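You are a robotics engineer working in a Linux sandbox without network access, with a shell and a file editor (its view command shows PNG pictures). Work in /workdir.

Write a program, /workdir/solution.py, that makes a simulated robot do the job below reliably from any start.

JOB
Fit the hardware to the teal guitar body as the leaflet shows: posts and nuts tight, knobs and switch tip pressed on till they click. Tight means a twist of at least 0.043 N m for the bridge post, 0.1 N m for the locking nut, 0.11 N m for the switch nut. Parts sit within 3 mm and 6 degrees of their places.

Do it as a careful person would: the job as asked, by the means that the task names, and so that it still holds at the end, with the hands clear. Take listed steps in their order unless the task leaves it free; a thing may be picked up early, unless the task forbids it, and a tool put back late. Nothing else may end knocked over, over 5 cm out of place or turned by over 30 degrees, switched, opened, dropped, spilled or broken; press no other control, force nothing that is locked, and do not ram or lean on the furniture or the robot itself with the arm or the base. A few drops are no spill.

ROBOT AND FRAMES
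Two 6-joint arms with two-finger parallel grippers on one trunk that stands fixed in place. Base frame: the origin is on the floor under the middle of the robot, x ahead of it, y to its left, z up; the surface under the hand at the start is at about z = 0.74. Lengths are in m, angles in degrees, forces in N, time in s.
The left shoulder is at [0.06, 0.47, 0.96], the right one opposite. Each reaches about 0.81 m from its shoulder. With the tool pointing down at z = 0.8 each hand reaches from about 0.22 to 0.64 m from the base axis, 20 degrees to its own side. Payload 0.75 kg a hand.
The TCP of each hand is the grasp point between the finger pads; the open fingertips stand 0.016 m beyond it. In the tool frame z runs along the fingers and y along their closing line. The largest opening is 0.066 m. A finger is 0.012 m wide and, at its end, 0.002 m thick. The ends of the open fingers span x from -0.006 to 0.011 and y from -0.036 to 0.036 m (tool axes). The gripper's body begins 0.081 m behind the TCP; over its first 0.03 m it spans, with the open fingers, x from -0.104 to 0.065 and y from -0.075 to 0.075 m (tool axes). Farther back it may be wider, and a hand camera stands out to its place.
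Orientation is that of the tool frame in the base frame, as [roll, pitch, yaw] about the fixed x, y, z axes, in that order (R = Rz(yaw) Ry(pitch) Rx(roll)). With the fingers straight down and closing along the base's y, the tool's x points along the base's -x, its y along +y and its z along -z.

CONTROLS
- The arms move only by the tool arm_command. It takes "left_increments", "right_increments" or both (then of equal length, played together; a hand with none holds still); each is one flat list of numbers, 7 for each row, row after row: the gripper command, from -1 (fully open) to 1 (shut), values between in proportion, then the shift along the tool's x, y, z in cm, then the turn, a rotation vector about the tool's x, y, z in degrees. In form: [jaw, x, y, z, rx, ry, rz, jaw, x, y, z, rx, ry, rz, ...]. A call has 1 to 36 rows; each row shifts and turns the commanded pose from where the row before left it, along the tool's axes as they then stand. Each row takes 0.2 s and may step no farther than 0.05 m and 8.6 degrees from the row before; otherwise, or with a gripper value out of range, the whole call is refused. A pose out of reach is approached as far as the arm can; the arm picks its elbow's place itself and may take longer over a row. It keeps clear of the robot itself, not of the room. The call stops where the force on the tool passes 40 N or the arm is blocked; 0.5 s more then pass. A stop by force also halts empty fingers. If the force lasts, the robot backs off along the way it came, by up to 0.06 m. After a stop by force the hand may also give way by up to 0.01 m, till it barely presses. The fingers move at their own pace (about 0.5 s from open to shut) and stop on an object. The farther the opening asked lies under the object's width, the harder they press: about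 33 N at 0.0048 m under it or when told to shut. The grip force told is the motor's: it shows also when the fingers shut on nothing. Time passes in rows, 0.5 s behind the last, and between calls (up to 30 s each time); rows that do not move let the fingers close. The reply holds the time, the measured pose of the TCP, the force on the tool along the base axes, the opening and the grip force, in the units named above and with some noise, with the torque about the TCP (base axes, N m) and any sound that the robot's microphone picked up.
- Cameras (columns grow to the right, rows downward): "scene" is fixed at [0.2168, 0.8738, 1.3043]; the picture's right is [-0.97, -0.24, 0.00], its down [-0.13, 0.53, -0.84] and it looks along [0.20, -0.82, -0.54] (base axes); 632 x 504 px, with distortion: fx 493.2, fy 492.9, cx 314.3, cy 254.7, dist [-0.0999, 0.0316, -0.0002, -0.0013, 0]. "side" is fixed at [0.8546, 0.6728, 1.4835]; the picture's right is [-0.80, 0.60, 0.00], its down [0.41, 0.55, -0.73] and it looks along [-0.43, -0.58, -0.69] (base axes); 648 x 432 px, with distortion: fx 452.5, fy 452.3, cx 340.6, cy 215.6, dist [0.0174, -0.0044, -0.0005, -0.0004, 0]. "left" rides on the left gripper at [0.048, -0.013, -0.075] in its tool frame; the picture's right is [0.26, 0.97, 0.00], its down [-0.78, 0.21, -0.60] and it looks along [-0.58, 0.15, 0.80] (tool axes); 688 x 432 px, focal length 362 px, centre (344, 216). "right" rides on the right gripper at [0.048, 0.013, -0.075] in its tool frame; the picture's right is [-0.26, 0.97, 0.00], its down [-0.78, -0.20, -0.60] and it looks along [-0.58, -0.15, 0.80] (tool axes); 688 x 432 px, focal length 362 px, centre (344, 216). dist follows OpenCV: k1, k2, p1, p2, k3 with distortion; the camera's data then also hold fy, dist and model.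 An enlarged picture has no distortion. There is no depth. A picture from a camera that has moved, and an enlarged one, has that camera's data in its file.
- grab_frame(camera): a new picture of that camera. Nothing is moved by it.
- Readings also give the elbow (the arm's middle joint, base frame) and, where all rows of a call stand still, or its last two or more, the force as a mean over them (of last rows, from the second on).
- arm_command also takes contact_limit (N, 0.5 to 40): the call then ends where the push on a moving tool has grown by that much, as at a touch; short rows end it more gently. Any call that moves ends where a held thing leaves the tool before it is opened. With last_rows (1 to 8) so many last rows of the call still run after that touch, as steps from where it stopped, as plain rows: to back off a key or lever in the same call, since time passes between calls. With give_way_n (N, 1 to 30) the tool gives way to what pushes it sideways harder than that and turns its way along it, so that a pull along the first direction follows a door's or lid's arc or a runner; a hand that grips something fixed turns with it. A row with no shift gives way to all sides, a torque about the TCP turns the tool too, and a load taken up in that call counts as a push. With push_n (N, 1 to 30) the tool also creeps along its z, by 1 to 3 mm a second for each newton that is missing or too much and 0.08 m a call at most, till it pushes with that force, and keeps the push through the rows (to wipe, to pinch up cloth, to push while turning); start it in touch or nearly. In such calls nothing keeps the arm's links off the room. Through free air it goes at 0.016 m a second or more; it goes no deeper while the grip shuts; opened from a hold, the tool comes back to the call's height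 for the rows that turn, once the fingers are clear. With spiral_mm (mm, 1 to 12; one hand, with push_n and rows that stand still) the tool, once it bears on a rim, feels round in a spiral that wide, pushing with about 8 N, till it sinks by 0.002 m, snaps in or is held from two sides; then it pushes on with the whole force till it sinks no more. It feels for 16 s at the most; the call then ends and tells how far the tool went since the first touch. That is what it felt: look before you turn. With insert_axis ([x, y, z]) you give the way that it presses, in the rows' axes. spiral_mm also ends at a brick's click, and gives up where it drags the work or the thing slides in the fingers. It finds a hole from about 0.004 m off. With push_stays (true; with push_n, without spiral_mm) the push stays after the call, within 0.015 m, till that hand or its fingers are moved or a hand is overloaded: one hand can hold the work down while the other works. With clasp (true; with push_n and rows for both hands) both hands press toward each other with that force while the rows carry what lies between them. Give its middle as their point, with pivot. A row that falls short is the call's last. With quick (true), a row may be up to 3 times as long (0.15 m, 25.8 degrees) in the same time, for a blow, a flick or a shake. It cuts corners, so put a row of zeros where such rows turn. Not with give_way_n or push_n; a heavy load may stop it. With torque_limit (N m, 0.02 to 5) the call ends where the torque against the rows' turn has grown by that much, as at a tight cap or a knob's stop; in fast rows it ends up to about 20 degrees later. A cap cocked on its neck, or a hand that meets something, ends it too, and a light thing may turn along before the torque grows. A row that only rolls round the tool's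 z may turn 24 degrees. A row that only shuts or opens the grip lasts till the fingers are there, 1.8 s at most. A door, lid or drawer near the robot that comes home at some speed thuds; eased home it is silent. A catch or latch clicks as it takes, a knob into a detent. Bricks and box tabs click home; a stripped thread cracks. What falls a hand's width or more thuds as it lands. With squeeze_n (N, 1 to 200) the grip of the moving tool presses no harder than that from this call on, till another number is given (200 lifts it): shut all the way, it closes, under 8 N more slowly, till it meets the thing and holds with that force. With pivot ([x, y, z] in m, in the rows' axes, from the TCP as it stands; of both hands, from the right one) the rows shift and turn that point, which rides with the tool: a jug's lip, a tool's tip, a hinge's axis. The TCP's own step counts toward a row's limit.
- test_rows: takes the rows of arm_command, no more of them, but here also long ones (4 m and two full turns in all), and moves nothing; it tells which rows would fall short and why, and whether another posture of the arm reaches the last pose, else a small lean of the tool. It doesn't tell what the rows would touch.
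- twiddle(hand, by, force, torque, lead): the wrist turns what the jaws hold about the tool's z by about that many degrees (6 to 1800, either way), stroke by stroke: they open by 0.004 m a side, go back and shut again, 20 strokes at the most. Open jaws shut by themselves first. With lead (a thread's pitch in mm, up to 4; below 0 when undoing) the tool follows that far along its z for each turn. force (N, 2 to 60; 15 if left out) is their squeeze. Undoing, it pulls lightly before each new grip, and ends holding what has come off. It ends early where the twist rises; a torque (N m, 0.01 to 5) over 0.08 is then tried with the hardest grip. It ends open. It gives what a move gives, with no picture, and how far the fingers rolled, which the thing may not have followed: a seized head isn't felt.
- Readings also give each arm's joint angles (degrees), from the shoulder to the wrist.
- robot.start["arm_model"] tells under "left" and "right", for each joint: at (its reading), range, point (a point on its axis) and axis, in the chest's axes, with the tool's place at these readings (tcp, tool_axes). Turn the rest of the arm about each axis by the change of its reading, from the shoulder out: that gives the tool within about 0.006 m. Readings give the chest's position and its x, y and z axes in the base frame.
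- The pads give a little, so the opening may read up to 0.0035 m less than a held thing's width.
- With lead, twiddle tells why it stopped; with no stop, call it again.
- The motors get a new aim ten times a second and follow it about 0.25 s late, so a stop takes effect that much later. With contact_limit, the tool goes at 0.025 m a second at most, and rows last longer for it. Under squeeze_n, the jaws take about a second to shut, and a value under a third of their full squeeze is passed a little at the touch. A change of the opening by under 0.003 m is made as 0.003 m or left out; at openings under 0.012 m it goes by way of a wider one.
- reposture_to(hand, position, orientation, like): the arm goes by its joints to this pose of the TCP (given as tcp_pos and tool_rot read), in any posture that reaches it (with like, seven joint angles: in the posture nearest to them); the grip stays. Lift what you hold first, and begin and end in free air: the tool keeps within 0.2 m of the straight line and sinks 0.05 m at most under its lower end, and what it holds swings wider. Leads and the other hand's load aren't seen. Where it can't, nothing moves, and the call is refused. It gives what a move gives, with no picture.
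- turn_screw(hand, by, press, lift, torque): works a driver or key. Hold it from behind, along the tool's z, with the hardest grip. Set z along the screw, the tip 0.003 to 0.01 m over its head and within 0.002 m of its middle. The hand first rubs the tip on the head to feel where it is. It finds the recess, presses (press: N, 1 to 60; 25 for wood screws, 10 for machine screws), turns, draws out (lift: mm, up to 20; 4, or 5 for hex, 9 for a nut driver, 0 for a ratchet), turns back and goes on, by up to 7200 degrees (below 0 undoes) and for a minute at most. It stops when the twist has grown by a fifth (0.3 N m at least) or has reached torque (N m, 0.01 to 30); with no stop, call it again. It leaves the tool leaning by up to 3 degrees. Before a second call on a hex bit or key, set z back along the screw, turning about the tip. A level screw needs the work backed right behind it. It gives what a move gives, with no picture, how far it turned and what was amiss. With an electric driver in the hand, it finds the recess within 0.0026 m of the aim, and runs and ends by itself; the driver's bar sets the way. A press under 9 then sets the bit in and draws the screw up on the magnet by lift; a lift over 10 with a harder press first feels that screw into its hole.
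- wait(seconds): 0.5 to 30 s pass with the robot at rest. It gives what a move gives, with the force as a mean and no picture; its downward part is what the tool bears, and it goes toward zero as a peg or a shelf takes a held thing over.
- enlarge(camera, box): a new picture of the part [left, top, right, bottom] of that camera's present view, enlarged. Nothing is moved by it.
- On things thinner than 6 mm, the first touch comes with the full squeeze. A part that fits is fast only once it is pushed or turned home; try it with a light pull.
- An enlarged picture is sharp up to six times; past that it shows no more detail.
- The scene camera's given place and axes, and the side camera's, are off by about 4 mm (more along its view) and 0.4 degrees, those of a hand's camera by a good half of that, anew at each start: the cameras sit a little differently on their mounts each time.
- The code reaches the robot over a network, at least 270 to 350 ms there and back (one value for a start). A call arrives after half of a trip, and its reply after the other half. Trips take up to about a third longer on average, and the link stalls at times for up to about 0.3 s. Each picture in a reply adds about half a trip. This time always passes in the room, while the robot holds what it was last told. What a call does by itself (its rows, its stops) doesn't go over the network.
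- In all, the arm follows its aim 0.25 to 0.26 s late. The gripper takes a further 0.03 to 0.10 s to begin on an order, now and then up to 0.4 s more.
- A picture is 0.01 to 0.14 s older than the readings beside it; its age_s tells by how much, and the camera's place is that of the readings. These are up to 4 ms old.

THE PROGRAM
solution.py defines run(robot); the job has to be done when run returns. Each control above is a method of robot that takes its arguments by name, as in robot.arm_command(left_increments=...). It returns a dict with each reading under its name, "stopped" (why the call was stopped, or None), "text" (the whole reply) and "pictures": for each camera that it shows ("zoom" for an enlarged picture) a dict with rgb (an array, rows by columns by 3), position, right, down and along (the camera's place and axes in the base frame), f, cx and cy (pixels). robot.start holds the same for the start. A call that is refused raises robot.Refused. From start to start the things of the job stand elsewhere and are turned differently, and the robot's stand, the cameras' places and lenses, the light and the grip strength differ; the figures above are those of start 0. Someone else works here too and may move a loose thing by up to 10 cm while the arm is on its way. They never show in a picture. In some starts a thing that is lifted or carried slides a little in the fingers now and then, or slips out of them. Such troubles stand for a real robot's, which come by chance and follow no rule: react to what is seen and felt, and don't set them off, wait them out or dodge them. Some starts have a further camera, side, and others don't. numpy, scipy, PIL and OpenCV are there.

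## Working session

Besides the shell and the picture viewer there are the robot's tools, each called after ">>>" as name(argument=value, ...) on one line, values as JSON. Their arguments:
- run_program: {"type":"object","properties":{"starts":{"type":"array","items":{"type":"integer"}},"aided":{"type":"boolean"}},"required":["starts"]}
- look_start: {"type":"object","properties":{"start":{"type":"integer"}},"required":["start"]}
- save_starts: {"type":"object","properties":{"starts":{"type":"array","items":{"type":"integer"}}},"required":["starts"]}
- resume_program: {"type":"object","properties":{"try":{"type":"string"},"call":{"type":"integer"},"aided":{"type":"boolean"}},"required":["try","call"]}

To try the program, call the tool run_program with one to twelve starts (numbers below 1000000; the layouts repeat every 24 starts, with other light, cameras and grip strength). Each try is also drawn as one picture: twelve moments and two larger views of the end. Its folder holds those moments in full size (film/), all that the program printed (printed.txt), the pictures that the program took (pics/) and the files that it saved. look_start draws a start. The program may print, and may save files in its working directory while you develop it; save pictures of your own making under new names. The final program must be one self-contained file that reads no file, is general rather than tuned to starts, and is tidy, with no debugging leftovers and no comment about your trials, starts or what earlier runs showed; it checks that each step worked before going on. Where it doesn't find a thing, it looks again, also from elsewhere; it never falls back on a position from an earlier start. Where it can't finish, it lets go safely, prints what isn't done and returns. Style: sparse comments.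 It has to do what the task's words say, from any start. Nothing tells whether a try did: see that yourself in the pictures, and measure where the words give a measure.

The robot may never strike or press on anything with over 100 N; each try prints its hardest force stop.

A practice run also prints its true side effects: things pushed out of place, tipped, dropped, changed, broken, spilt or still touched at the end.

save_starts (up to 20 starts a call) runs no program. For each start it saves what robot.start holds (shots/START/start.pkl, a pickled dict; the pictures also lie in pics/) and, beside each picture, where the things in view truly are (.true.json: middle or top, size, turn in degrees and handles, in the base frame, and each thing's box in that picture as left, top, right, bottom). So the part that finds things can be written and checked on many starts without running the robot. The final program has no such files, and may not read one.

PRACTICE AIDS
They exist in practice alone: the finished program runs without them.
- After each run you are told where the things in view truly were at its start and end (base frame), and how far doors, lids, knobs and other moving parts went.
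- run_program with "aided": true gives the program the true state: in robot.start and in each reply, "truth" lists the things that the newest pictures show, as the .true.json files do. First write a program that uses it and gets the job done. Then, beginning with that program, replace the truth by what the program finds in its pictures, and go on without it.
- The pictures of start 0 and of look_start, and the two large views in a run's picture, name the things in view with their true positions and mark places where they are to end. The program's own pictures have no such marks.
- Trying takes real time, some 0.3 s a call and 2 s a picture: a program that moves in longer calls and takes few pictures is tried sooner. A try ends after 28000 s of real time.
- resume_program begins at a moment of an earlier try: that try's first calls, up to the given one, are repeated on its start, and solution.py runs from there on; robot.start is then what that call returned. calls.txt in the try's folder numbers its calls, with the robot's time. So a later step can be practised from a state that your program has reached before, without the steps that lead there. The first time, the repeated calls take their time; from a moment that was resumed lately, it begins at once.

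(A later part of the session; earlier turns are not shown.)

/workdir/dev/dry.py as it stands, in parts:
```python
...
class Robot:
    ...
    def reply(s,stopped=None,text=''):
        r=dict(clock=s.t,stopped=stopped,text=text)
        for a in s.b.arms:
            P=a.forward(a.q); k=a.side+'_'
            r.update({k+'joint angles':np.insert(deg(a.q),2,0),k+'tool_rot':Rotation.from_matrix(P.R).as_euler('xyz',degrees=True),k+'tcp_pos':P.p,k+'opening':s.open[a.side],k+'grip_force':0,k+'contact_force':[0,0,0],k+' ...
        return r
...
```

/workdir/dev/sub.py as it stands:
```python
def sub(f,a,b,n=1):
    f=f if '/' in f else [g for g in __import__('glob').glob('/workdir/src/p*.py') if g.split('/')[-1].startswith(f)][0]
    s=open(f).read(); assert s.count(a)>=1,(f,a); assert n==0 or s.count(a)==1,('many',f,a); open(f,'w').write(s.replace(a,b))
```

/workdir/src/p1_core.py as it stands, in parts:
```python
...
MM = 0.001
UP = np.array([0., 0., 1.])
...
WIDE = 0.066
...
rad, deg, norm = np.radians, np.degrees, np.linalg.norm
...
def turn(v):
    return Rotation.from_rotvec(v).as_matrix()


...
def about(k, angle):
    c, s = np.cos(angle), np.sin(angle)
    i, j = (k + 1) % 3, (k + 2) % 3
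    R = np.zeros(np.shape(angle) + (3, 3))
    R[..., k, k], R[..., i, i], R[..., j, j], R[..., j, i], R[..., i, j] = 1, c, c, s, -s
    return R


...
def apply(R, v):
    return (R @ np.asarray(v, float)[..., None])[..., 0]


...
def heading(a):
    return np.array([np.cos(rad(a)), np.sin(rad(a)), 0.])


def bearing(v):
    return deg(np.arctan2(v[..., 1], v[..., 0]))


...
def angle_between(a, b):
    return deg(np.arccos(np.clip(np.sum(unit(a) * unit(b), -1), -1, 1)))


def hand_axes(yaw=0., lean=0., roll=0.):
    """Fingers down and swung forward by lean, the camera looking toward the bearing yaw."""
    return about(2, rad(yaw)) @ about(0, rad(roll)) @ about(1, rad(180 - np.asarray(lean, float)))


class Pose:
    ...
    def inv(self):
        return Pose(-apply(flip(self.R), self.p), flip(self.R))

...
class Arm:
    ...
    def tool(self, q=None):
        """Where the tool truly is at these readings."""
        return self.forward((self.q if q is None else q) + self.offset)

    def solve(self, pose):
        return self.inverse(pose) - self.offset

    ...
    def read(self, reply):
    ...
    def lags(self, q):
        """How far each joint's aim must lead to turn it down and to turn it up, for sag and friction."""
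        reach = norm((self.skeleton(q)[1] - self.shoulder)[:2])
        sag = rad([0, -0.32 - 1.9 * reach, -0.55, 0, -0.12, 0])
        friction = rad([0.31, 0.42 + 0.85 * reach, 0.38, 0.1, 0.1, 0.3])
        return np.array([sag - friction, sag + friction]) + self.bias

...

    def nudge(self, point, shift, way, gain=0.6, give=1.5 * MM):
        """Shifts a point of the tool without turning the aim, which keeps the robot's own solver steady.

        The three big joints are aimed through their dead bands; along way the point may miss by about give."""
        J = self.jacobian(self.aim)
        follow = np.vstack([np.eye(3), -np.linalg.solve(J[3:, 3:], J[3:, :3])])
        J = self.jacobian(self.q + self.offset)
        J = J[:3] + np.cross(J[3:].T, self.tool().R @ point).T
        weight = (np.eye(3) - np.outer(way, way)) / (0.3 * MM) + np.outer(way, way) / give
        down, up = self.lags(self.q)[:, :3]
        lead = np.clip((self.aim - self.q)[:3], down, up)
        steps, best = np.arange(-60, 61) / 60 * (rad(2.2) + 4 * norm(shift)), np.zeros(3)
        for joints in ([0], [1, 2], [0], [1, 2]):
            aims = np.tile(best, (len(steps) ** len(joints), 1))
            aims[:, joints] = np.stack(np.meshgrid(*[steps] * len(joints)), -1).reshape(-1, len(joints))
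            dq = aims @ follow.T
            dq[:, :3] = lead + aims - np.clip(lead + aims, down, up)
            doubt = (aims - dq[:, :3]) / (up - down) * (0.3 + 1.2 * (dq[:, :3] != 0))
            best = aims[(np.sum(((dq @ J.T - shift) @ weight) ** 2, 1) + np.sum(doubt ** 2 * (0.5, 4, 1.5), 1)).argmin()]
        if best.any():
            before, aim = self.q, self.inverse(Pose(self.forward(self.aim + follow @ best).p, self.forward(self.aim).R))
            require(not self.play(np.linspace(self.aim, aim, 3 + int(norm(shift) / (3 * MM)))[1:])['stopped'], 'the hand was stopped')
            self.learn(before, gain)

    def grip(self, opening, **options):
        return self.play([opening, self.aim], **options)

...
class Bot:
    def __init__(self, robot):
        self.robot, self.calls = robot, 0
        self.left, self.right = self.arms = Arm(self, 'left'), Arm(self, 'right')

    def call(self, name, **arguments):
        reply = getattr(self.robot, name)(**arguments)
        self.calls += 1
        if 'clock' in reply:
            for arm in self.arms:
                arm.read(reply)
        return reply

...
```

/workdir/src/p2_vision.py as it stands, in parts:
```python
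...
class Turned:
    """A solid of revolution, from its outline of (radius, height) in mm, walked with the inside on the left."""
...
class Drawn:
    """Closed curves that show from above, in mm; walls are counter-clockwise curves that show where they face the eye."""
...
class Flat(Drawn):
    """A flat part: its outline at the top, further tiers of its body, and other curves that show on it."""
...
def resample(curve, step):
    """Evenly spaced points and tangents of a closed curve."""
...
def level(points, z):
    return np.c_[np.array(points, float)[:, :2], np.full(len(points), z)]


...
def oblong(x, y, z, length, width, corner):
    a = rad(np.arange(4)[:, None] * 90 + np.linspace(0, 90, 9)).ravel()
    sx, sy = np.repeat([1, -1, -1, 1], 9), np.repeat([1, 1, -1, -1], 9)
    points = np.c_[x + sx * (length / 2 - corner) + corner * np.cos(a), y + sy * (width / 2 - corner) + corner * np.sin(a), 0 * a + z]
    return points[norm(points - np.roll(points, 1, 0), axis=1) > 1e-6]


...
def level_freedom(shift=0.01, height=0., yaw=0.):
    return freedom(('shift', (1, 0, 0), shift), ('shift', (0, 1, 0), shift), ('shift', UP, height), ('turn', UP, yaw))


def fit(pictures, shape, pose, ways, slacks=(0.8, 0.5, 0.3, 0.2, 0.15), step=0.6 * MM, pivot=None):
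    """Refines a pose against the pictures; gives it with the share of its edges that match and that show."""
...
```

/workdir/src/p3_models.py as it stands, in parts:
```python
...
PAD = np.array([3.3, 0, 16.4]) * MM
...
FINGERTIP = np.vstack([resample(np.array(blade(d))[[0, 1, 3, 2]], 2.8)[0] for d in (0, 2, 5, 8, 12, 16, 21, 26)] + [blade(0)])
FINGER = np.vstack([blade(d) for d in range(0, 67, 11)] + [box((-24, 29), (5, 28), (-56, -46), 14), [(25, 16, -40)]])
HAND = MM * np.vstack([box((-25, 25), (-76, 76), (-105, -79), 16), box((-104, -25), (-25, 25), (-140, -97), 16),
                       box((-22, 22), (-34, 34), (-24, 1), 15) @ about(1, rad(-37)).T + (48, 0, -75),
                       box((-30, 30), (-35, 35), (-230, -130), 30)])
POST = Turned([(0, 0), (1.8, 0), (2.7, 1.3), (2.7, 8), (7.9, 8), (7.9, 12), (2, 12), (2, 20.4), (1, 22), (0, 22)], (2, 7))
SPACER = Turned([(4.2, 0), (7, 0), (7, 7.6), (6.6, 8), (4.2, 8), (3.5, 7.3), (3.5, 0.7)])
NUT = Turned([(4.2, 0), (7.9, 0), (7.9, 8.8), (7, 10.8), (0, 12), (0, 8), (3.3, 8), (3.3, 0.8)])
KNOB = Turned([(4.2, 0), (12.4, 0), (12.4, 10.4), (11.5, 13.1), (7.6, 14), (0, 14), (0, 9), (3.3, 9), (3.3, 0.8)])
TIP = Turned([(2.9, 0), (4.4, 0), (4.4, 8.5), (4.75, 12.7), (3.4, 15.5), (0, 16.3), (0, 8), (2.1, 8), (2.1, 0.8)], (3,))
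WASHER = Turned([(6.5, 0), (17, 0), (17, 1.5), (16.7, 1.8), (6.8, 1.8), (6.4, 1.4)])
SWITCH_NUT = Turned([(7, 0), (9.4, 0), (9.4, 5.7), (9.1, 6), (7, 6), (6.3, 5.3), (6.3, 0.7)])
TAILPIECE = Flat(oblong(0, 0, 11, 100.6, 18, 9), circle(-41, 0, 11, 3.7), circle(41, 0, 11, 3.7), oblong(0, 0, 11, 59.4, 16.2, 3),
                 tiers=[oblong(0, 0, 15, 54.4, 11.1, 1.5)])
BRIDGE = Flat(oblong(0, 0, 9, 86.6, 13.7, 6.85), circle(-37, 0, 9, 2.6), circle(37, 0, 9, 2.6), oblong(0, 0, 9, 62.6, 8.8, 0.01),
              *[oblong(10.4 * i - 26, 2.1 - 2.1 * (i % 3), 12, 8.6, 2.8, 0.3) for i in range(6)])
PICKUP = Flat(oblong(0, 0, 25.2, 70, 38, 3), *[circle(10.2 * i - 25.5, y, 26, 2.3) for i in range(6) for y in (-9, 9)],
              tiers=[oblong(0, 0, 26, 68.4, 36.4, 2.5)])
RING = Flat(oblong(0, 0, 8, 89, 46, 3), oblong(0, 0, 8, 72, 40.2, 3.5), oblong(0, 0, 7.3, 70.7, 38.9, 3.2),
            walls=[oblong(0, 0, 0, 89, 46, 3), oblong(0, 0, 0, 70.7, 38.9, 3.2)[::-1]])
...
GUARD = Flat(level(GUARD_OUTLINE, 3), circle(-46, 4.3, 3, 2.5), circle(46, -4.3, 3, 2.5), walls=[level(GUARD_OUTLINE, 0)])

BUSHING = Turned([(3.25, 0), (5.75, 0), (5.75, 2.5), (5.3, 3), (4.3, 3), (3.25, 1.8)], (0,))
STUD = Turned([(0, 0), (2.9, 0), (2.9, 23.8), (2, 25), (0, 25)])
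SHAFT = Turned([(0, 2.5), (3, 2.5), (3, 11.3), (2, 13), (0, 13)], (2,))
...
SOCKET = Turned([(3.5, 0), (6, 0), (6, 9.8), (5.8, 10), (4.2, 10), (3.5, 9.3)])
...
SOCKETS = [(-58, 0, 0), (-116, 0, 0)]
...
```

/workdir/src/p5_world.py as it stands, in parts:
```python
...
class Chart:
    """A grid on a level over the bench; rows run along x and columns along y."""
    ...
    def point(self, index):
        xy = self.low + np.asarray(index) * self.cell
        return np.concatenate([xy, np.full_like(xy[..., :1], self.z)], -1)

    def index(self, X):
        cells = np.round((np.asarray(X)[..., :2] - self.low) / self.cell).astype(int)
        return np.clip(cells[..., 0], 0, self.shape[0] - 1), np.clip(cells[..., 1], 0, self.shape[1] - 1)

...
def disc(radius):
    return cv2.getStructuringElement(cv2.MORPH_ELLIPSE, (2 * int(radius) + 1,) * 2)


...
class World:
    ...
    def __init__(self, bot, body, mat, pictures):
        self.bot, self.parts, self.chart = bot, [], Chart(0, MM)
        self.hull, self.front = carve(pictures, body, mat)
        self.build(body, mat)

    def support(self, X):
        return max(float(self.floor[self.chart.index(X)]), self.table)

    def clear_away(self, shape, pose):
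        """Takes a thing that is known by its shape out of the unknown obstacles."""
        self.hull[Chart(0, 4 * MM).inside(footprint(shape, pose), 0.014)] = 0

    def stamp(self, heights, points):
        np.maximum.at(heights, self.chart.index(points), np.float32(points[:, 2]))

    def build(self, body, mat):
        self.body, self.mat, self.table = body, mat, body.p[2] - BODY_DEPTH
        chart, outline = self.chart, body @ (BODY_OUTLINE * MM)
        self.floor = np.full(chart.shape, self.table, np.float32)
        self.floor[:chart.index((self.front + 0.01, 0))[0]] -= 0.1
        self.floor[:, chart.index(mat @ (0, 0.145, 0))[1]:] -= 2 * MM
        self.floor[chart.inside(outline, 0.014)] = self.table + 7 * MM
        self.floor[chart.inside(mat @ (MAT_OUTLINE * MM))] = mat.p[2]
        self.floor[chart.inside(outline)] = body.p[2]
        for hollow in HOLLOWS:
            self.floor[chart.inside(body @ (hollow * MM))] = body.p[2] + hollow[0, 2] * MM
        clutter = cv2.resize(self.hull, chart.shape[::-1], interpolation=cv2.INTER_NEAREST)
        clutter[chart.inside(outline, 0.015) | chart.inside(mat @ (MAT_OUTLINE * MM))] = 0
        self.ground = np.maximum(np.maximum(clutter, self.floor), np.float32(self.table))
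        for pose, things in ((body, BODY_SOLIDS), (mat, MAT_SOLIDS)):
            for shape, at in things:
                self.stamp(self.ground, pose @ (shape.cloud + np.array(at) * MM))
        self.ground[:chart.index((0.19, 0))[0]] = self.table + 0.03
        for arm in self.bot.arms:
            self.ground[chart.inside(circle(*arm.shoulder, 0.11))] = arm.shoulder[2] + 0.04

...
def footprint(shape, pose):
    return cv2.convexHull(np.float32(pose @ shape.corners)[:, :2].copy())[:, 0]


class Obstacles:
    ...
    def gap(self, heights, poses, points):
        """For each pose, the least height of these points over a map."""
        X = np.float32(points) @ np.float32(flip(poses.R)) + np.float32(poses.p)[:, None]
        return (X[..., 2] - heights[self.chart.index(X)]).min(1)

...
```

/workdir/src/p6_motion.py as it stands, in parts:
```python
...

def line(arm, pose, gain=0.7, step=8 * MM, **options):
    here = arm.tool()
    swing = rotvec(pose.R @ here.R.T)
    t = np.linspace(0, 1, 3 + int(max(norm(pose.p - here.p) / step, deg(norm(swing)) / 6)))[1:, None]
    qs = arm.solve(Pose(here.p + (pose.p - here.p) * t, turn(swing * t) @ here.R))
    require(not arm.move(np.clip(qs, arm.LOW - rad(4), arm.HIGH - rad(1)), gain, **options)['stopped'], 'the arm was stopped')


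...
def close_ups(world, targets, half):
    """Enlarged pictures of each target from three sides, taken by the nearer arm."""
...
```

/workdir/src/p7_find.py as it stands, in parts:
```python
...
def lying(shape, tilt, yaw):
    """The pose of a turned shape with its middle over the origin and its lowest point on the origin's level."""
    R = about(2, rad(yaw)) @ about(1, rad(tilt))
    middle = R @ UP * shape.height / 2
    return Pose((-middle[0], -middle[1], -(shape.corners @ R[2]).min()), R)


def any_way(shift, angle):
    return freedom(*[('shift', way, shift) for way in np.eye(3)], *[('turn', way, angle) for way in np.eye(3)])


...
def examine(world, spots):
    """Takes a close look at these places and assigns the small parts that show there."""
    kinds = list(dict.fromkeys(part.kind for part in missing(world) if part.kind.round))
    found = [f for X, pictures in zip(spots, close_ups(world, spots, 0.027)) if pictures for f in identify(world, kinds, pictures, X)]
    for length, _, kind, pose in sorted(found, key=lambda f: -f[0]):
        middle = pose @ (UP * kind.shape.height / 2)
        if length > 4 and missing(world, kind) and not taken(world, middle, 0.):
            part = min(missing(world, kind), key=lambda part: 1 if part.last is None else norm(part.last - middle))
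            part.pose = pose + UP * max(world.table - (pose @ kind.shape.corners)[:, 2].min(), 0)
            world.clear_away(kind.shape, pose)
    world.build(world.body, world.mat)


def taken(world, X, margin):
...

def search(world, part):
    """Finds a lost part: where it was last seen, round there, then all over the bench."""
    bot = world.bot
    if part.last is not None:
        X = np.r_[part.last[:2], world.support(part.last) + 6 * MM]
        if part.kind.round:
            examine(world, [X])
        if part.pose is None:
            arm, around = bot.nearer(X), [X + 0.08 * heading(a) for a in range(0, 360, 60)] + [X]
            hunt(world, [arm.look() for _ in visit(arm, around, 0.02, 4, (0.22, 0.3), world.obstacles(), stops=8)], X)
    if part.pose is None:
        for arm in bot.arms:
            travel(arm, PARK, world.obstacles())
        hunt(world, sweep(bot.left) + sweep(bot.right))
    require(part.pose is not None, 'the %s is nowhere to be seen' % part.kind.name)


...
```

View /workdir/pics/t.png

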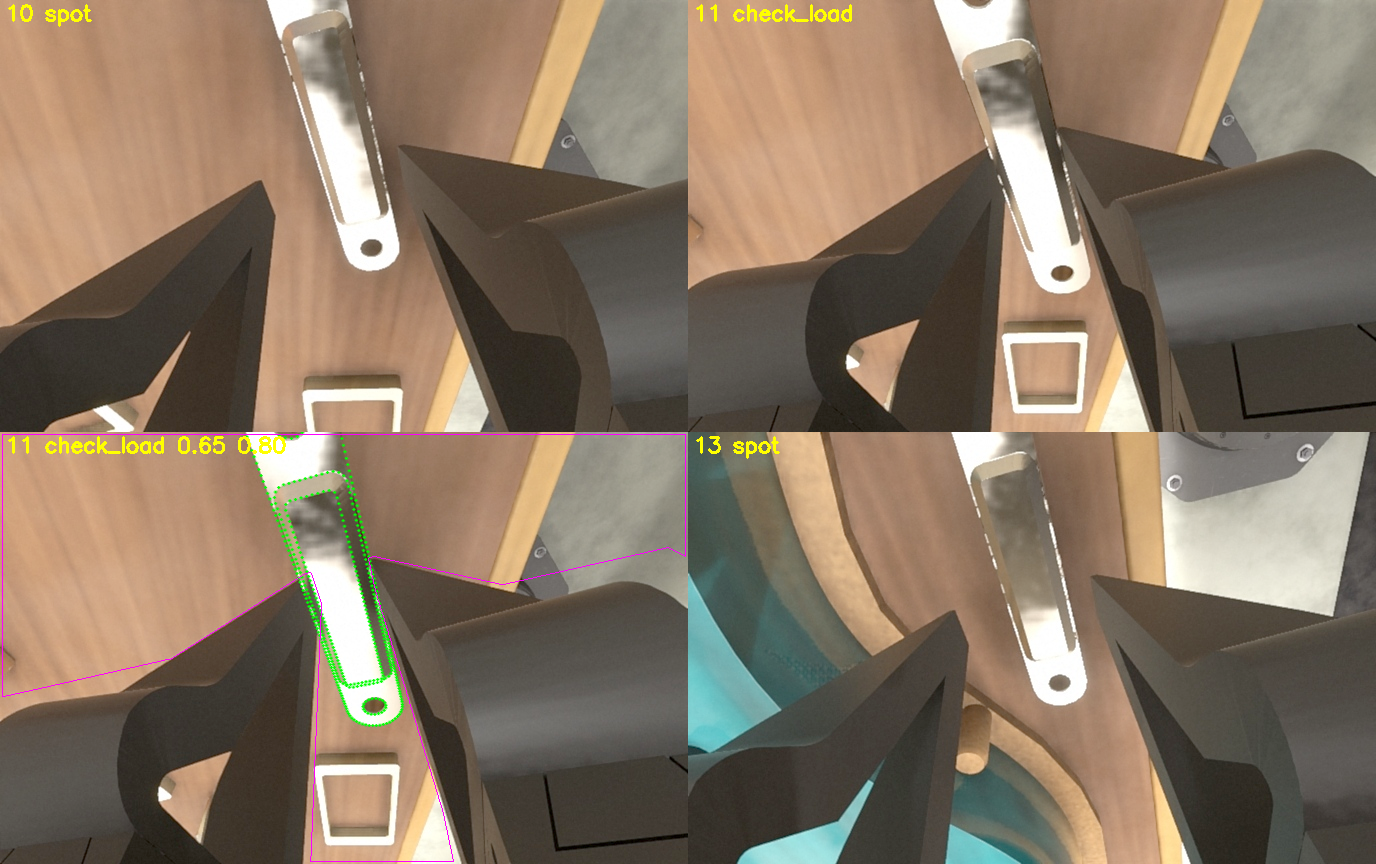

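```bash
cd /workdir && grep -E "test|stroke" runs/023_start16/out.txt | sed -E 's/lag \[[^]]*\]//' | cut -c1-150 | sed -n 1,80p
```

```text
[136 230s]       best_stroke 0s (left, P[ 0.   3.3 21.3] tilt 180.0 yaw -90.0, 285) 
[147 264s]       stroke 0 h 4.10 done 285 total 285  tq -0.081 [ 4.1 -4.7 -3.1] at [-1.52  0.84  6.  ]
[155 294s]       stroke 1 h 4.10 done 285 total 570  tq -0.039 [-2.5  1.1  0.3] at [-2.62  0.99  9.6 ]
[166 329s]       stroke 2 h 4.10 done 285 total 855  tq -0.061 [ 7.1 -6.3  0.1] at [-1.21  0.85  4.28]
[173 359s]       stroke 3 h 4.10 done 285 total 1139  tq -0.079 [-0.4 -1.   0.4] at [-5.82  1.75  3.35]
[180 389s]       stroke 4 h 4.10 done 284 total 1424  tq -0.090 [-2.3  0.7 -0.1] at [-5.    1.61  3.73]
[187 410s]       stroke 5 h 4.10 done 134 total 1558  tq -0.009 [ 4.9 -4.   1.3] at [ 8.89 -7.89  8.69]
[193 423s]       stroke 6 h 4.10 done 12 total 1571  tq -0.060 [ 3.2 -2.3  3.3] at [-0.72  4.73  5.9 ]
[199 431s]       test 15 15  tq 0.010 -0.010 [-7.   5.1 -0.4] open 0.0 sq 20
[200 433s]       test 15 30  tq -0.089 0.090 [-7.5  4.   5.5] open 0.0 sq 18
[201 434s]       test 15 45  tq -0.050 0.050 [-6.2  1.7  5.1] open 0.0 sq 18
[202 436s]       test 15 60  tq -0.080 0.080 [-5.5  2.7  4.5] open 0.0 sq 19
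[203 437s]       test 15 75  tq -0.030 0.030 [-1.3 -0.7  7.3] open 0.0 sq 19
[204 439s]       test 15 90  tq -0.061 0.060 [-5.4  3.2  6.1] open 0.0 sq 19
[205 440s]       test 15 105  tq -0.039 0.040 [0.3 0.6 6.8] open 0.0 sq 19
[205 440s]       stroke 7 h 4.10 done 105 total 1676  tq -0.039 [0.3 0.6 6.8] at [ 1.78 -2.2  11.62]
[210 450s]       test 22 15  tq -0.120 0.120 [0.5 0.7 4.7] open 14.4 sq 24
[211 452s]       test 22 30  tq -0.220 0.220 [-6.1  4.4  2.4] open 14.4 sq 24
[212 453s]       test 22 45  tq -0.171 0.170 [-5.9  3.9  1.2] open 14.1 sq 24
[214 456s]       test 22 60  tq 0.012 -0.010 [ 7.4 -4.1  1. ] open 0.0 sq 19
[215 458s]       test 22 75  tq -0.049 0.050 [0.3 1.8 2.5] open 0.0 sq 19
[216 459s]       test 22 90  tq -0.040 0.040 [0.8 2.2 4.1] open 0.0 sq 19
[217 461s]       test 22 105  tq -0.070 0.070 [-3.5  4.9  0.7] open 0.0 sq 19
[217 461s]       stroke 8 h 4.10 done 104 total 1780  tq -0.070 [-3.5  4.9  0.7] at [8.68 8.29 4.79]
[222 469s]       test 33 15  tq -0.139 0.140 [-11.    8.3   5.5] open 14.1 sq 24
[224 472s]       test 33 30  tq 0.001 0.000 [ 6.7 -5.3  0.6] open 0.0 sq 19
[225 474s]       test 33 45  tq -0.060 0.060 [-7.9  7.4  0.8] open 0.0 sq 19
[226 475s]       test 33 60  tq -0.068 0.070 [-5.2  5.8  0.6] open 0.0 sq 19
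[227 476s]       test 33 75  tq -0.041 0.040 [-6.9  6.   0.3] open 0.0 sq 19
[228 478s]       test 33 90  tq -0.079 0.080 [-1.8  3.5  2.2] open 0.0 sq 19
[229 479s]       test 33 105  tq -0.050 0.050 [ 2.4  1.  -0.2] open 0.0 sq 19
[229 479s]       stroke 9 h 4.10 done 104 total 1884  tq -0.050 [ 2.4  1.  -0.2] at [11.19  6.1   3.76]
[235 490s]       test 33 15  tq 0.001 0.000 [ 5.5 -4.  -0.6] open 0.0 sq 19
[236 492s]       test 33 30  tq -0.009 0.010 [-2.4  4.   0.6] open 0.0 sq 20
[237 493s]       test 33 45  tq -0.070 0.070 [-8.1  6.6  0.8] open 0.0 sq 18
[238 494s]       test 33 60  tq -0.047 0.050 [-3.5  3.   1.3] open 0.0 sq 19
[239 496s]       test 33 75  tq -0.058 0.060 [-3.4  2.9  1.2] open 0.0 sq 19
[240 497s]       test 33 90  tq -0.051 0.050 [-5.2  6.1  1.2] open 0.0 sq 20
[241 499s]       test 33 105  tq 0.001 0.000 [0.8 2.3 2.3] open 0.0 sq 18
[241 499s]       stroke 10 h 4.10 done 104 total 1988  tq 0.001 [0.8 2.3 2.3] at [12.48  4.7   3.43]
[274 558s]       best_stroke 0s (left, P[ 0.   3.3 21.3] tilt 180.0 yaw -90.0, 285) 
[283 591s]       stroke 0 h 6.85 done 285 total 285  tq -0.051 [ 3.9 -4.5 -3.6] at [-0.4   0.5  10.01]
[292 621s]       stroke 1 h 5.91 done 285 total 570  tq -0.101 [ 3.7 -2.3 -4.4] at [-1.28  0.56  8.36]
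[300 653s]       stroke 2 h 5.06 done 285 total 855  tq -0.058 [ 3.3 -4.1 -1.7] at [-1.36  0.7   8.72]
[309 683s]       stroke 3 h 4.05 done 285 total 1139  tq -0.100 [ 5.9 -4.5 -2.3] at [0.2  0.26 8.28]
[317 714s]       stroke 4 h 3.04 done 285 total 1424  tq -0.090 [ 4.7 -3.6 -2.4] at [-0.59  0.56  5.98]
[325 732s]       stroke 5 h 2.67 done 29 total 1453  tq -0.048 [-1.5  1.3 -0.4] at [-1.19  0.24  7.44]
[333 754s]       stroke 6 h 3.24 done 253 total 1706  tq -0.150 [-0.4  0.4 -0.7] at [-2.4   0.28  5.49]
[341 771s]       test 15 15  tq -0.060 0.060 [-4.6  3.6  2.6] open 15.2 sq 15
[342 772s]       test 15 30  tq -0.090 0.090 [-4.6  3.5  1.7] open 14.8 sq 14
[343 774s]       test 15 45  tq -0.130 0.130 [-6.   4.8  2.6] open 15.2 sq 14
[344 775s]       test 15 60  tq -0.100 0.100 [-4.7  3.7  3.1] open 15.2 sq 14
[345 777s]       test 15 75  tq -0.160 0.160 [-5.8  4.2  2.2] open 14.8 sq 14
[346 778s]       test 15 90  tq -0.100 0.100 [-2.7  3.7  1.9] open 15.2 sq 15
[347 780s]       test 15 105  tq -0.089 0.090 [-3.8  4.3  2.6] open 14.8 sq 14
[347 780s]       stroke 7 h 2.58 done 105 total 1811  tq -0.089 [-3.8  4.3  2.6] at [-0.56  0.65  6.21]
[353 791s]       test 22 15  tq -0.160 0.160 [-7.8  5.   6.4] open 14.8 sq 24
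[354 792s]       test 22 30  tq -0.110 0.110 [-7.   3.7  4.6] open 14.8 sq 24
[355 794s]       test 22 45  tq -0.209 0.210 [-7.   3.4  4.6] open 14.4 sq 24
[356 795s]       test 22 60  tq -0.131 0.130 [-10.7   5.1   6. ] open 14.4 sq 23
[357 797s]       test 22 75  tq -0.231 0.230 [-11.   7.  10.] open 14.1 sq 24
[358 798s]       test 22 90  tq -0.151 0.150 [-15.4  10.    8.7] open 12.2 sq 24
[359 800s]       test 22 105  tq -0.100 0.100 [-17.1  11.4  11.7] open 9.2 sq 24
[359 800s]       stroke 8 h 2.95 done 105 total 1916  tq -0.100 [-17.1  11.4  11.7] at [-9.82  2.93  6.44]
[365 810s]       test 33 15  tq -0.120 0.120 [-6.9  4.2  4.1] open 14.8 sq 24
[366 812s]       test 33 30  tq -0.130 0.130 [-5.6  4.4  3.8] open 14.8 sq 24
[367 813s]       test 33 45  tq -0.190 0.190 [-6.3  3.   3.7] open 14.4 sq 24
[368 815s]       test 33 60  tq -0.090 0.090 [-6.2  5.8  4.7] open 14.8 sq 24
[369 816s]       test 33 75  tq -0.110 0.110 [-3.1  2.7  4.4] open 14.4 sq 23
[370 818s]       test 33 90  tq -0.200 0.200 [-6.2  6.5  5.1] open 14.8 sq 24
[371 819s]       test 33 105  tq -0.110 0.110 [-5.2  5.1  3.9] open 14.8 sq 24
[371 819s]       stroke 9 h 2.95 done 105 total 2020  tq -0.110 [-5.2  5.1  3.9] at [ 1.48 -0.17  6.24]
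[377 830s]       test 33 15  tq -0.000 0.000 [ 1.4 -1.  -0.3] open 0.0 sq 18
[378 831s]       test 33 30  tq -0.050 0.050 [-7.1  5.3  7.2] open 0.0 sq 19
[379 833s]       test 33 45  tq -0.070 0.070 [-3.5  2.6  4.9] open 0.0 sq 19
[380 834s]       test 33 60  tq -0.080 0.080 [-2.9  2.9  4.5] open 0.0 sq 19
[381 836s]       test 33 75  tq -0.050 0.050 [-3.2  3.9  3.6] open 0.0 sq 19
[382 837s]       test 33 90  tq -0.059 0.060 [-3.7  3.6  4.3] open 0.0 sq 19
[383 838s]       test 33 105  tq -0.080 0.080 [-2.   0.7  4.1] open 0.0 sq 19
[383 838s]       stroke 10 h 2.95 done 105 total 2125  tq -0.080 [-2.   0.7  4.1] at [ 2.42 -4.01 11.7 ]
```

```bash
cd /workdir && cp -r src /tmp/src_023 && cat > src/p8_plan.py <<'E'


# ---------------------------------------------------------------- parts and holds

SPIN = 15
PITCH = MM
LEANS = np.arange(-180, 180, 7.5)


def pad_margin(X):
    """How far points in the tool's frame lie inside the outline of the finger pads."""
    depth = PAD[2] - X[..., 2]
    return np.minimum(depth, np.minimum(X[..., 0] + 1.8 * MM + 0.355 * depth, 8.3 * MM + 0.19 * depth - X[..., 0]))


class Holds:
    """Poses of the hand on a part, each with the width between the fingers and a cost."""

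    def __init__(self, *groups):
        hands, widths, costs = zip(*groups)
        self.hands = Pose(np.vstack([h.p for h in hands]), np.vstack([h.R for h in hands]))
        self.widths, self.costs = np.hstack(widths), np.hstack(costs)


def holds_on(rim, band, yaws=(0,), along=(0,), skews=(0,), rolls=(0,), depths=(-2, -0.5, 0.8, 2, 3.2, 4.6, 6.5), floor=-99, extra=0.):
    """Groups of holds on a wall, given by its rim and a band of heights in mm; a number for the rim is a round part's diameter."""
    low, high = np.array(band) * MM
    if np.ndim(rim):
        (rim, tangents), leans, acrosses, breadth = resample(rim * MM, 2 * MM), LEANS[abs(LEANS) < 50], (3.3,), 9
        normals = np.cross(tangents, UP)
    else:
        normals, leans, acrosses, breadth = np.array([(0, 1., 0), (0, -1, 0)]), LEANS, (0.5, 3.3, 6), 1
        rim = normals * rim / 2 * MM
    wall, normals = np.vstack([level(rim, z) for z in np.linspace(low, high, 7)]), np.tile(normals, (7, 1))
    lean, roll, across, depth = np.array(list(itertools.product(leans, rolls, acrosses, depths)), float).T
    for yaw, skew, x in itertools.product(yaws, skews, along):
        R = hand_axes(yaw + skew, lean, roll)
        hands = Pose(heading(yaw) * x * MM + UP * (low + high) / 2 - apply(R, np.c_[across * MM, 0 * lean, PAD[2] - depth * MM]), R)
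        X, facing = (wall - hands.p[:, None]) @ R, R[:, :, 1] @ normals.T
        inside = [np.where(side * facing > 0.5, pad_margin(X), -1) for side in (1, -1)]
        right, left = (np.where(i > 0, side * X[..., 1], -1).max(1) for i, side in zip(inside, (1, -1)))
        hands, width = hands + R[:, :, 1] * (right - left)[:, None] / 2, right + left
        margin = np.minimum(inside[0].max(1), inside[1].max(1))
        cover = np.clip(np.array(inside) / MM, 0, 1).sum((0, 2)) / (14 * breadth) * min((high - low) / (6 * MM), 1.5)
        cost = np.clip(1 - margin / (4 * MM), 0, 1) + 0.4 * np.clip(1 - cover, 0, 1) + abs(across - 3.3) / 25 + depth / 100
        cost += abs(x) / 60 + abs(skew) / 25 + abs(roll) / 12 + extra
        tips = (hands @ PAD)[:, 2] - abs(R[:, 2, 0]) * 5 * MM
        good = (margin > 1.4 * MM) & (width < WIDE - 5.5 * MM) & (tips > floor * MM)
        yield hands[good], width[good], cost[good]


class Kind:
    """A kind of part, held across its width by a band of its height, both in mm."""

    def __init__(self, name, shape, width, band, squeeze=30, rests=(0,), turns=2, reversible=False, along=(0,), others=()):
        self.name, self.shape, self.width, self.squeeze, self.rests, self.turns = name, shape, width * MM, squeeze, rests, turns
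        self.round = isinstance(shape, Turned)
        self.spins = Pose(R=about(2, -rad(np.arange(0, 360, SPIN if self.round else 360 / turns))))
        self.sides = [Pose()] + [Pose(UP * shape.height, about(1, np.pi))] * reversible
        self.wall, self.others = (width if self.round else shape.curves[0], band, (0, 180) if turns == 1 else (0,), along), others
        self.holds = Holds(*holds_on(*self.wall))

    def awkward_holds(self):
        """Slanting holds and holds on other walls, for a flat part that lies crosswise at the edge of reach."""
        depths = np.arange(-2, 9, 1.)
        slanting = holds_on(*self.wall, (-25, -17, -9, 0, 9, 17, 25), (-18, -12, -6, 0, 6, 12, 18), depths)
        return Holds(*slanting, *[group for other in self.others for group in holds_on(depths=depths, **other)])


POSTS = Kind('bridge post', POST, 15.8, (8, 12), rests=(56, 90, 125))
SPACERS = Kind('spacer', SPACER, 14, (0, 8), 25, (0, 90), reversible=True)
NUTS = Kind('locking nut', NUT, 15.8, (0, 8.8), 40, (0, 90, 180))
KNOBS = Kind('knob', KNOB, 24.8, (0, 10.4), rests=(0, 90, 180))
TIPS = Kind('switch tip', TIP, 9.4, (0, 13), rests=(0, 90, 180))
WASHERS = Kind('switch washer', WASHER, 34, (0, 1.8), 12, reversible=True)
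SWITCH_NUTS = Kind('switch nut', SWITCH_NUT, 19, (0, 6), 40, (0, 90), reversible=True)
TAILPIECES = Kind('tailpiece', TAILPIECE, 18, (0, 11), along=(-24, -12, 0, 12, 24),
                  others=[dict(rim=oblong(0, 0, 0, 58, 15, 2), band=(11, 15), yaws=(90,), skews=(-8, 0, 8), floor=11.2, extra=4)])
BRIDGES = Kind('bridge', BRIDGE, 13.7, (0, 9), along=(-20, -10, 0, 10, 20))
PICKUPS = Kind('pickup', PICKUP, 38, (14, 25), along=(-12, 0, 12))
RINGS = Kind('pickup ring', RING, 46, (0, 8), along=(-24, -12, 0, 12, 24),
             others=[dict(rim=oblong(39.9, 0, 0, 9.2, 46, 0.5), band=(0, 8), yaws=(90, 270), along=(-3,), skews=(-9, 0, 9))])
GUARDS = Kind('finger guard', GUARD, 43, (0, 3), 20, turns=1, along=(-24, -12, 0, 12, 24))


class Part:
    """pose is where it lies, if known; grip is its pose in the tool's frame, and pinch its point between the pads."""

    def __init__(self, kind, pose=None):
        self.kind, self.pose, self.last = kind, pose, None
        self.grip, self.pinch, self.width = None, None, kind.width
        self.fitted, self.just_seen, self.turned, self.moved = False, False, None, 0

    def middle(self, pose=None):
        return (pose or self.pose) @ (UP * self.kind.shape.height / 2)

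    def lose(self):
        self.last, self.pose, self.turned = self.pose, None, None

    def hold(self, cost=0.):
        return self.grip.inv[None], self.width, cost


class Place:
    """Where a part goes, with marks of (shape, pose) to aim by.

    Above that, in mm, it meets its guide at entry, is free of it at clear, and has to be pressed or screwed from start."""

    def __init__(self, pose, entry=0., marks=(), finish=None, start=0., twist=0., clear=0., cost=0.):
        self.pose, self.marks, self.finish, self.twist, self.cost = pose, marks, finish, twist, cost
        self.entry, self.start, self.clear = entry * MM, start * MM, max(entry, clear) * MM


def squared(kind, pose):
    """The same pose of a round part, spun so that its y axis is level."""
    if not kind.round:
        return pose
    return Pose(pose.p, about(2, rad(bearing(pose.axis))) @ about(1, rad(angle_between(pose.axis, UP))))


def stances(kind, pose):
    """All poses in which a part looks the same, in the order of a clockwise turn."""
    found = [squared(kind, pose @ side) @ kind.spins for side in kind.sides]
    return Pose(np.vstack([f[:].p for f in found]), np.vstack([f.R for f in found]))


def finger_gap(obstacles, heights, tools, opening, points=FINGERTIP):
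    aside = tools.R[..., 1] * np.reshape(opening, (-1, 1)) / 2
    return np.minimum(*[obstacles.gap(heights, tools + side * aside, points * MM * (1, side, 1)) for side in (-1, 1)])


def rate(arm, obstacles, kind, pose, holds):
    """For each stance of a part and each hold, the joint angles and a cost that is endless where it can't be done."""
    tools = stances(kind, pose)[:, None] @ holds.hands
    q, lean, slant = arm.solve(tools), angle_between(tools.axis, -UP), deg(np.arcsin(np.clip(abs(tools.R[..., 2, 1]), 0, 1)))
    room, cost = arm.room(q), np.full(lean.shape, np.inf)
    able = (room > 3) & (q[..., 2] > rad(32)) & (lean < 54) & (slant < 32) & (abs(q[..., 3]) < rad(100))
    for i in np.array_split(np.argwhere(able), 1 + able.sum() // 500) if able.any() else ():
        i = tuple(i.T)
        tips = np.minimum(*[finger_gap(obstacles, obstacles.close, tools[i], holds.widths[i[1]] + more) for more in (0, 5 * MM)])
        if tips.max() <= -0.3 * MM:
            continue
        i, tips = tuple(k[tips > -0.3 * MM] for k in i), tips[tips > -0.3 * MM]
        opening = holds.widths[i[1]] + 5 * MM
        hand = np.minimum(obstacles.gap(obstacles.wide, tools[i], HAND), finger_gap(obstacles, obstacles.wide, tools[i], opening, FINGER[8:]))
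        snug = finger_gap(obstacles, obstacles.near, tools[i], opening + 2 * MM) < 0.5 * MM
        cost[i] = np.where(hand > 3 * MM, 0.4 * snug + np.clip(1 - tips / (2 * MM), 0, 2) ** 2 + 0.5 * np.clip(1 - hand / 0.012, 0, 1), np.inf)
    strain = np.clip(1.25 - room / 12, 0, 1) + np.clip(1 - (deg(q[..., 2]) - 32) / 25, 0, 1) + np.clip(1 - deg(q[..., 4]) / 35, 0, 1)
    return cost + 0.5 * strain + 0.4 * (lean / 50) ** 2 + slant / 60 + 0.03 * q[..., 5] ** 2, q


def arcs(cost, q):
    """How many degrees a held round part can be turned clockwise from each stance."""
    cost, q = cost.reshape(-1, 360 // SPIN, cost.shape[-1]), q.reshape(-1, 360 // SPIN, *q.shape[1:])
    link = np.isfinite(cost + np.roll(cost, -1, 1)) & (abs(q - np.roll(q, -1, 1)).max(-1) < rad(35))
    return SPIN * np.cumprod([np.roll(link, -k, 1) for k in range(20)], 0).sum(0).reshape(-1, cost.shape[-1])


def rate_place(arm, obstacles, kind, place, holds):
    """Like rate, with the cost of what has to be done at the place."""
    cost, q = rate(arm, obstacles, kind, place.pose + UP * (place.start if place.finish == 'screw' else 0.6 * MM), holds)
    lean = angle_between((stances(kind, place.pose)[:, None] @ holds.hands).axis, -UP)
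    if place.finish == 'screw':
        arc = arcs(cost, q)
        cost = np.where(arc >= 75, 0.3 * cost + 100 / np.maximum(arc, 1), np.inf)
    return cost + (lean / (33 if place.finish else 60)) ** 2 * (place.entry > 0) + place.cost


def free_spots(world, obstacles, shape, pose, spare):
    """Points of the bench and the body with flat room for a shape in this attitude."""
    chart = Chart(0, 4 * MM)
    outline = np.round(footprint(shape, Pose(R=pose.R) + pose.p * (1, 1, 0))[:, ::-1] / chart.cell).astype(np.int32) + 25
    room = cv2.dilate(cv2.fillConvexPoly(np.zeros((51, 51), np.uint8), outline, 1), disc(spare / chart.cell))
    high, low = cv2.dilate(obstacles.near[::4, ::4], room), cv2.erode(world.floor[::4, ::4], room)
    cells = np.argwhere((high - low < MM) & (low > world.table - MM))
    return np.c_[chart.point(cells)[:, :2], low[tuple(cells.T)]]


def stagings(world, obstacles, part, X, tilts, rng):
    """Places where a part can be set down to be taken anew: within easy reach near X, and between the arms."""
    kind, places = part.kind, []
    for tilt in tilts:
        ways = [(yaw, 0.024) for yaw in range(0, 360, 45)] if tilt else [(0, spare) for spare in (0.016, 0.01, 0.004)]
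        for yaw, spare in ways if kind.round else [(yaw, 0.008) for yaw in np.arange(0, 360 / kind.turns, 22.5)]:
            pose = lying(kind.shape, tilt, yaw) if kind.round else Pose(R=about(2, rad(yaw)))
            spots = free_spots(world, obstacles, kind.shape, pose, spare)
            far = np.array([norm((spots - arm.shoulder)[:, :2], axis=1) for arm in world.bot.arms])
            luck = 0.03 * norm(spots[:, :2] - rng.uniform((0.3, -0.3), (0.6, 0.3)), axis=1) / 0.1
            for badness in (abs(far.min(0) - 0.43) + 0.5 * norm(spots - X, axis=1), far.max(0)) if len(spots) else ():
                places.append(Place(pose + spots[(badness + luck).argmin()], cost=0.3 * bool(tilt) + 0.001 / spare))
    return places


def cheapest_way(world, part, here, seat, holds, first, rng):
    """For each arm and hold, at the cost first, the cheapest next place and the cost of all the way from there to the seat."""
    kind, obstacles = part.kind, world.obstacles(part)
    sockets = [Place(pose + UP * 2 * MM, 8, [(SOCKET, pose)]) for pose in (world.mat @ Pose(np.array(at) * MM) for at in SOCKETS)
               if kind is POSTS and all(p is part or p.pose is None or norm((p.middle() - pose.p)[:2]) > 0.02 for p in world.parts)]
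    places, puts = [], []
    for hops, tilts in enumerate((None, [t for t in kind.rests if t < 60], [t for t in kind.rests if t == 90])):
        more = stagings(world, obstacles, part, here.p, tilts, rng) + sockets * (hops == 1) if hops else [seat]
        places += more
        puts += [[rate_place(arm, obstacles, kind, place, holds).min(0) for arm in world.bot.arms] for place in more]
        values = np.r_[0, np.full(len(places) - 1, np.inf)]
        for _ in range(3):
            onward = (np.array(puts) + values[:, None, None]).min(0)
            values[1:] = 1 + (np.array(puts)[1:] + holds.costs + onward).min((1, 2), initial=np.inf)
        totals = np.array(puts) + values[:, None, None] + first
        if totals.min() < 2.2 + 2.3 * hops:
            break
    return np.array(places)[totals.argmin(0)], totals.min(0)


def plan_take(world, part, seat, rng, daring):
    """The best way to take a part up: an arm, the part's stance, the hand's pose on it and the width there."""
    kind, obstacles, arms = part.kind, world.obstacles(part), world.bot.arms
    for awkward in (False,) if kind.round else (False, True):
        holds = kind.awkward_holds() if awkward else kind.holds
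        takes = np.array([rate(arm, obstacles, kind, part.pose, holds)[0] for arm in arms])
        totals = takes.min(1) + holds.costs + daring * rng.random(len(holds.costs))
        if not awkward and np.isfinite(totals).any():
            totals = cheapest_way(world, part, part.pose, seat, holds, totals, rng)[1]
        if np.isfinite(totals).any():
            a, g = np.unravel_index(totals.argmin(), totals.shape)
            return arms[a], stances(kind, part.pose)[takes[a, :, g].argmin()], holds.hands[g], holds.widths[g]


def plan_place(world, arm, seat, rng):
    """Where the held part is to go next."""
    part, usual = arm.held, arm.held.kind.holds
    holds = Holds(part.hold(9), (usual.hands, usual.widths, usual.costs))
    first = np.where(np.outer([other is arm for other in world.bot.arms], np.arange(len(holds.costs)) == 0), 0, np.inf)
    places, totals = cheapest_way(world, part, arm.tool() @ part.grip, seat, holds, first, rng)
    if np.isfinite(totals).any():
        return places.flat[totals.argmin()]
E
cat > /tmp/e.py <<'E'
exec(open('/workdir/dev/sub.py').read())
sub('p1','friction = rad([0.31, 0.42 + 0.85 * reach, 0.38, 0.1, 0.1, 0.3])','friction = rad([0.25, 0.42 + 0.85 * reach, 0.42, 0.14, 0.1, 0.33])')
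sub('p1','def nudge(self, point, shift, way, gain=0.6,','def nudge(self, point, shift, way, gain=0.5,')
sub('p6','def line(arm, pose, gain=0.7,','def line(arm, pose, gain=0.6,')
sub('p1','''    return np.array([np.cos(rad(a)), np.sin(rad(a)), 0.])''','''    return about(2, rad(a))[..., 0]''')
sub('p1','self.robot, self.calls = robot, 0','self.robot, self.calls, self.clicks = robot, 0, 0')
sub('p1','''        self.calls += 1
''','''        self.calls += 1
        self.clicks += any(sound in reply.get('text', '').partition('heard')[2] for sound in ('snap', 'click'))
''')
sub('p3','TIP = Turned([(2.9, 0), (4.4, 0), (4.4, 8.5), (4.75, 12.7), (3.4, 15.5), (0, 16.3), (0, 8), (2.1, 8), (2.1, 0.8)], (3,))','TIP = Turned([(2.9, 0), (4.5, 0), (4.5, 8.7), (4.85, 13), (3.5, 15.8), (0, 16.6), (0, 8), (2.1, 8), (2.1, 0.8)], (3,))')
sub('p3','SWITCH_NUT = Turned([(7, 0), (9.4, 0), (9.4, 5.7), (9.1, 6), (7, 6), (6.3, 5.3), (6.3, 0.7)])','SWITCH_NUT = Turned([(7.1, 0), (9.5, 0), (9.5, 5.7), (9.2, 6), (7.1, 6), (6.35, 5.3), (6.35, 0.7)])')
sub('p3','''
BUSHING = Turned(''','''STAND = [Flat(oblong(0, 0, -10, 92, 48, 0.5)), *[Flat(oblong(x, 0, 0, 8, 36, 0.5)) for x in (-35, 35)]]

BUSHING = Turned(''')
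sub('p5','self.bot, self.parts, self.chart = bot, [], Chart(0, MM)','self.bot, self.parts, self.stand, self.chart = bot, [], None, Chart(0, MM)')
sub('p5','''        self.ground[:chart.index((0.19, 0))[0]]''','''        for shape in STAND if self.stand else ():
            self.stamp(self.ground, self.stand @ shape.cloud)
        self.ground[:chart.index((0.19, 0))[0]]''')
sub('p7','''                part.pose = pose
                world.clear_away(part.kind.shape, pose)
                break''','''                part.pose = pose
                world.clear_away(part.kind.shape, pose)
                if abs(z - world.table - 14 * MM) < MM:
                    world.stand = pose
                break''')
sub('p7','norm(part.last - middle))','norm(part.middle(part.last) - middle))')
sub('p7','''def search(world, part):
    """Finds a lost part: where it was last seen, round there, then all over the bench."""
    bot = world.bot
    if part.last is not None:
        X = np.r_[part.last[:2], world.support(part.last) + 6 * MM]
        if part.kind.round:
            examine(world, [X])
''','''def confirm(world, part):
    """Looks from three sides whether a part still lies about as it last did."""
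    shape, middle = part.kind.shape, part.middle(part.last)
    pictures = close_ups(world, [middle], shape.radius + 0.014)[0]
    pose, match, _ = fit(pictures, shape, part.last, any_way(2 * MM, 4), (2, 1.4, 1, 0.7, 0.5, 0.3), MM, middle)
    if max(match, outline_match(pictures, part.kind, pose)) > 0.45:
        part.pose = pose


def outline_match(pictures, kind, pose):
    return 0. if kind.round else fit(pictures, Drawn(kind.shape.curves[0]), pose, level_freedom(0.2 * MM), (0.3,))[1] - 0.05


def search(world, part):
    """Finds a lost part: where it was last seen, round there, then all over the bench."""
    bot, part.just_seen = world.bot, True
    if part.last is not None:
        X = part.middle(part.last)
        if X[2] < world.support(X) + 0.035:
            confirm(world, part)
        X[2] = world.support(X) + 6 * MM
        if part.pose is None and part.kind.round:
            examine(world, [X])
''')
E
python /tmp/e.py && grep -n "heard" runs/023_start*/out.txt | cut -c1-160 | awk -F'>>' '{print $2}' | sort | uniq -c
```

```text
      4  arm_command heard: snap
```

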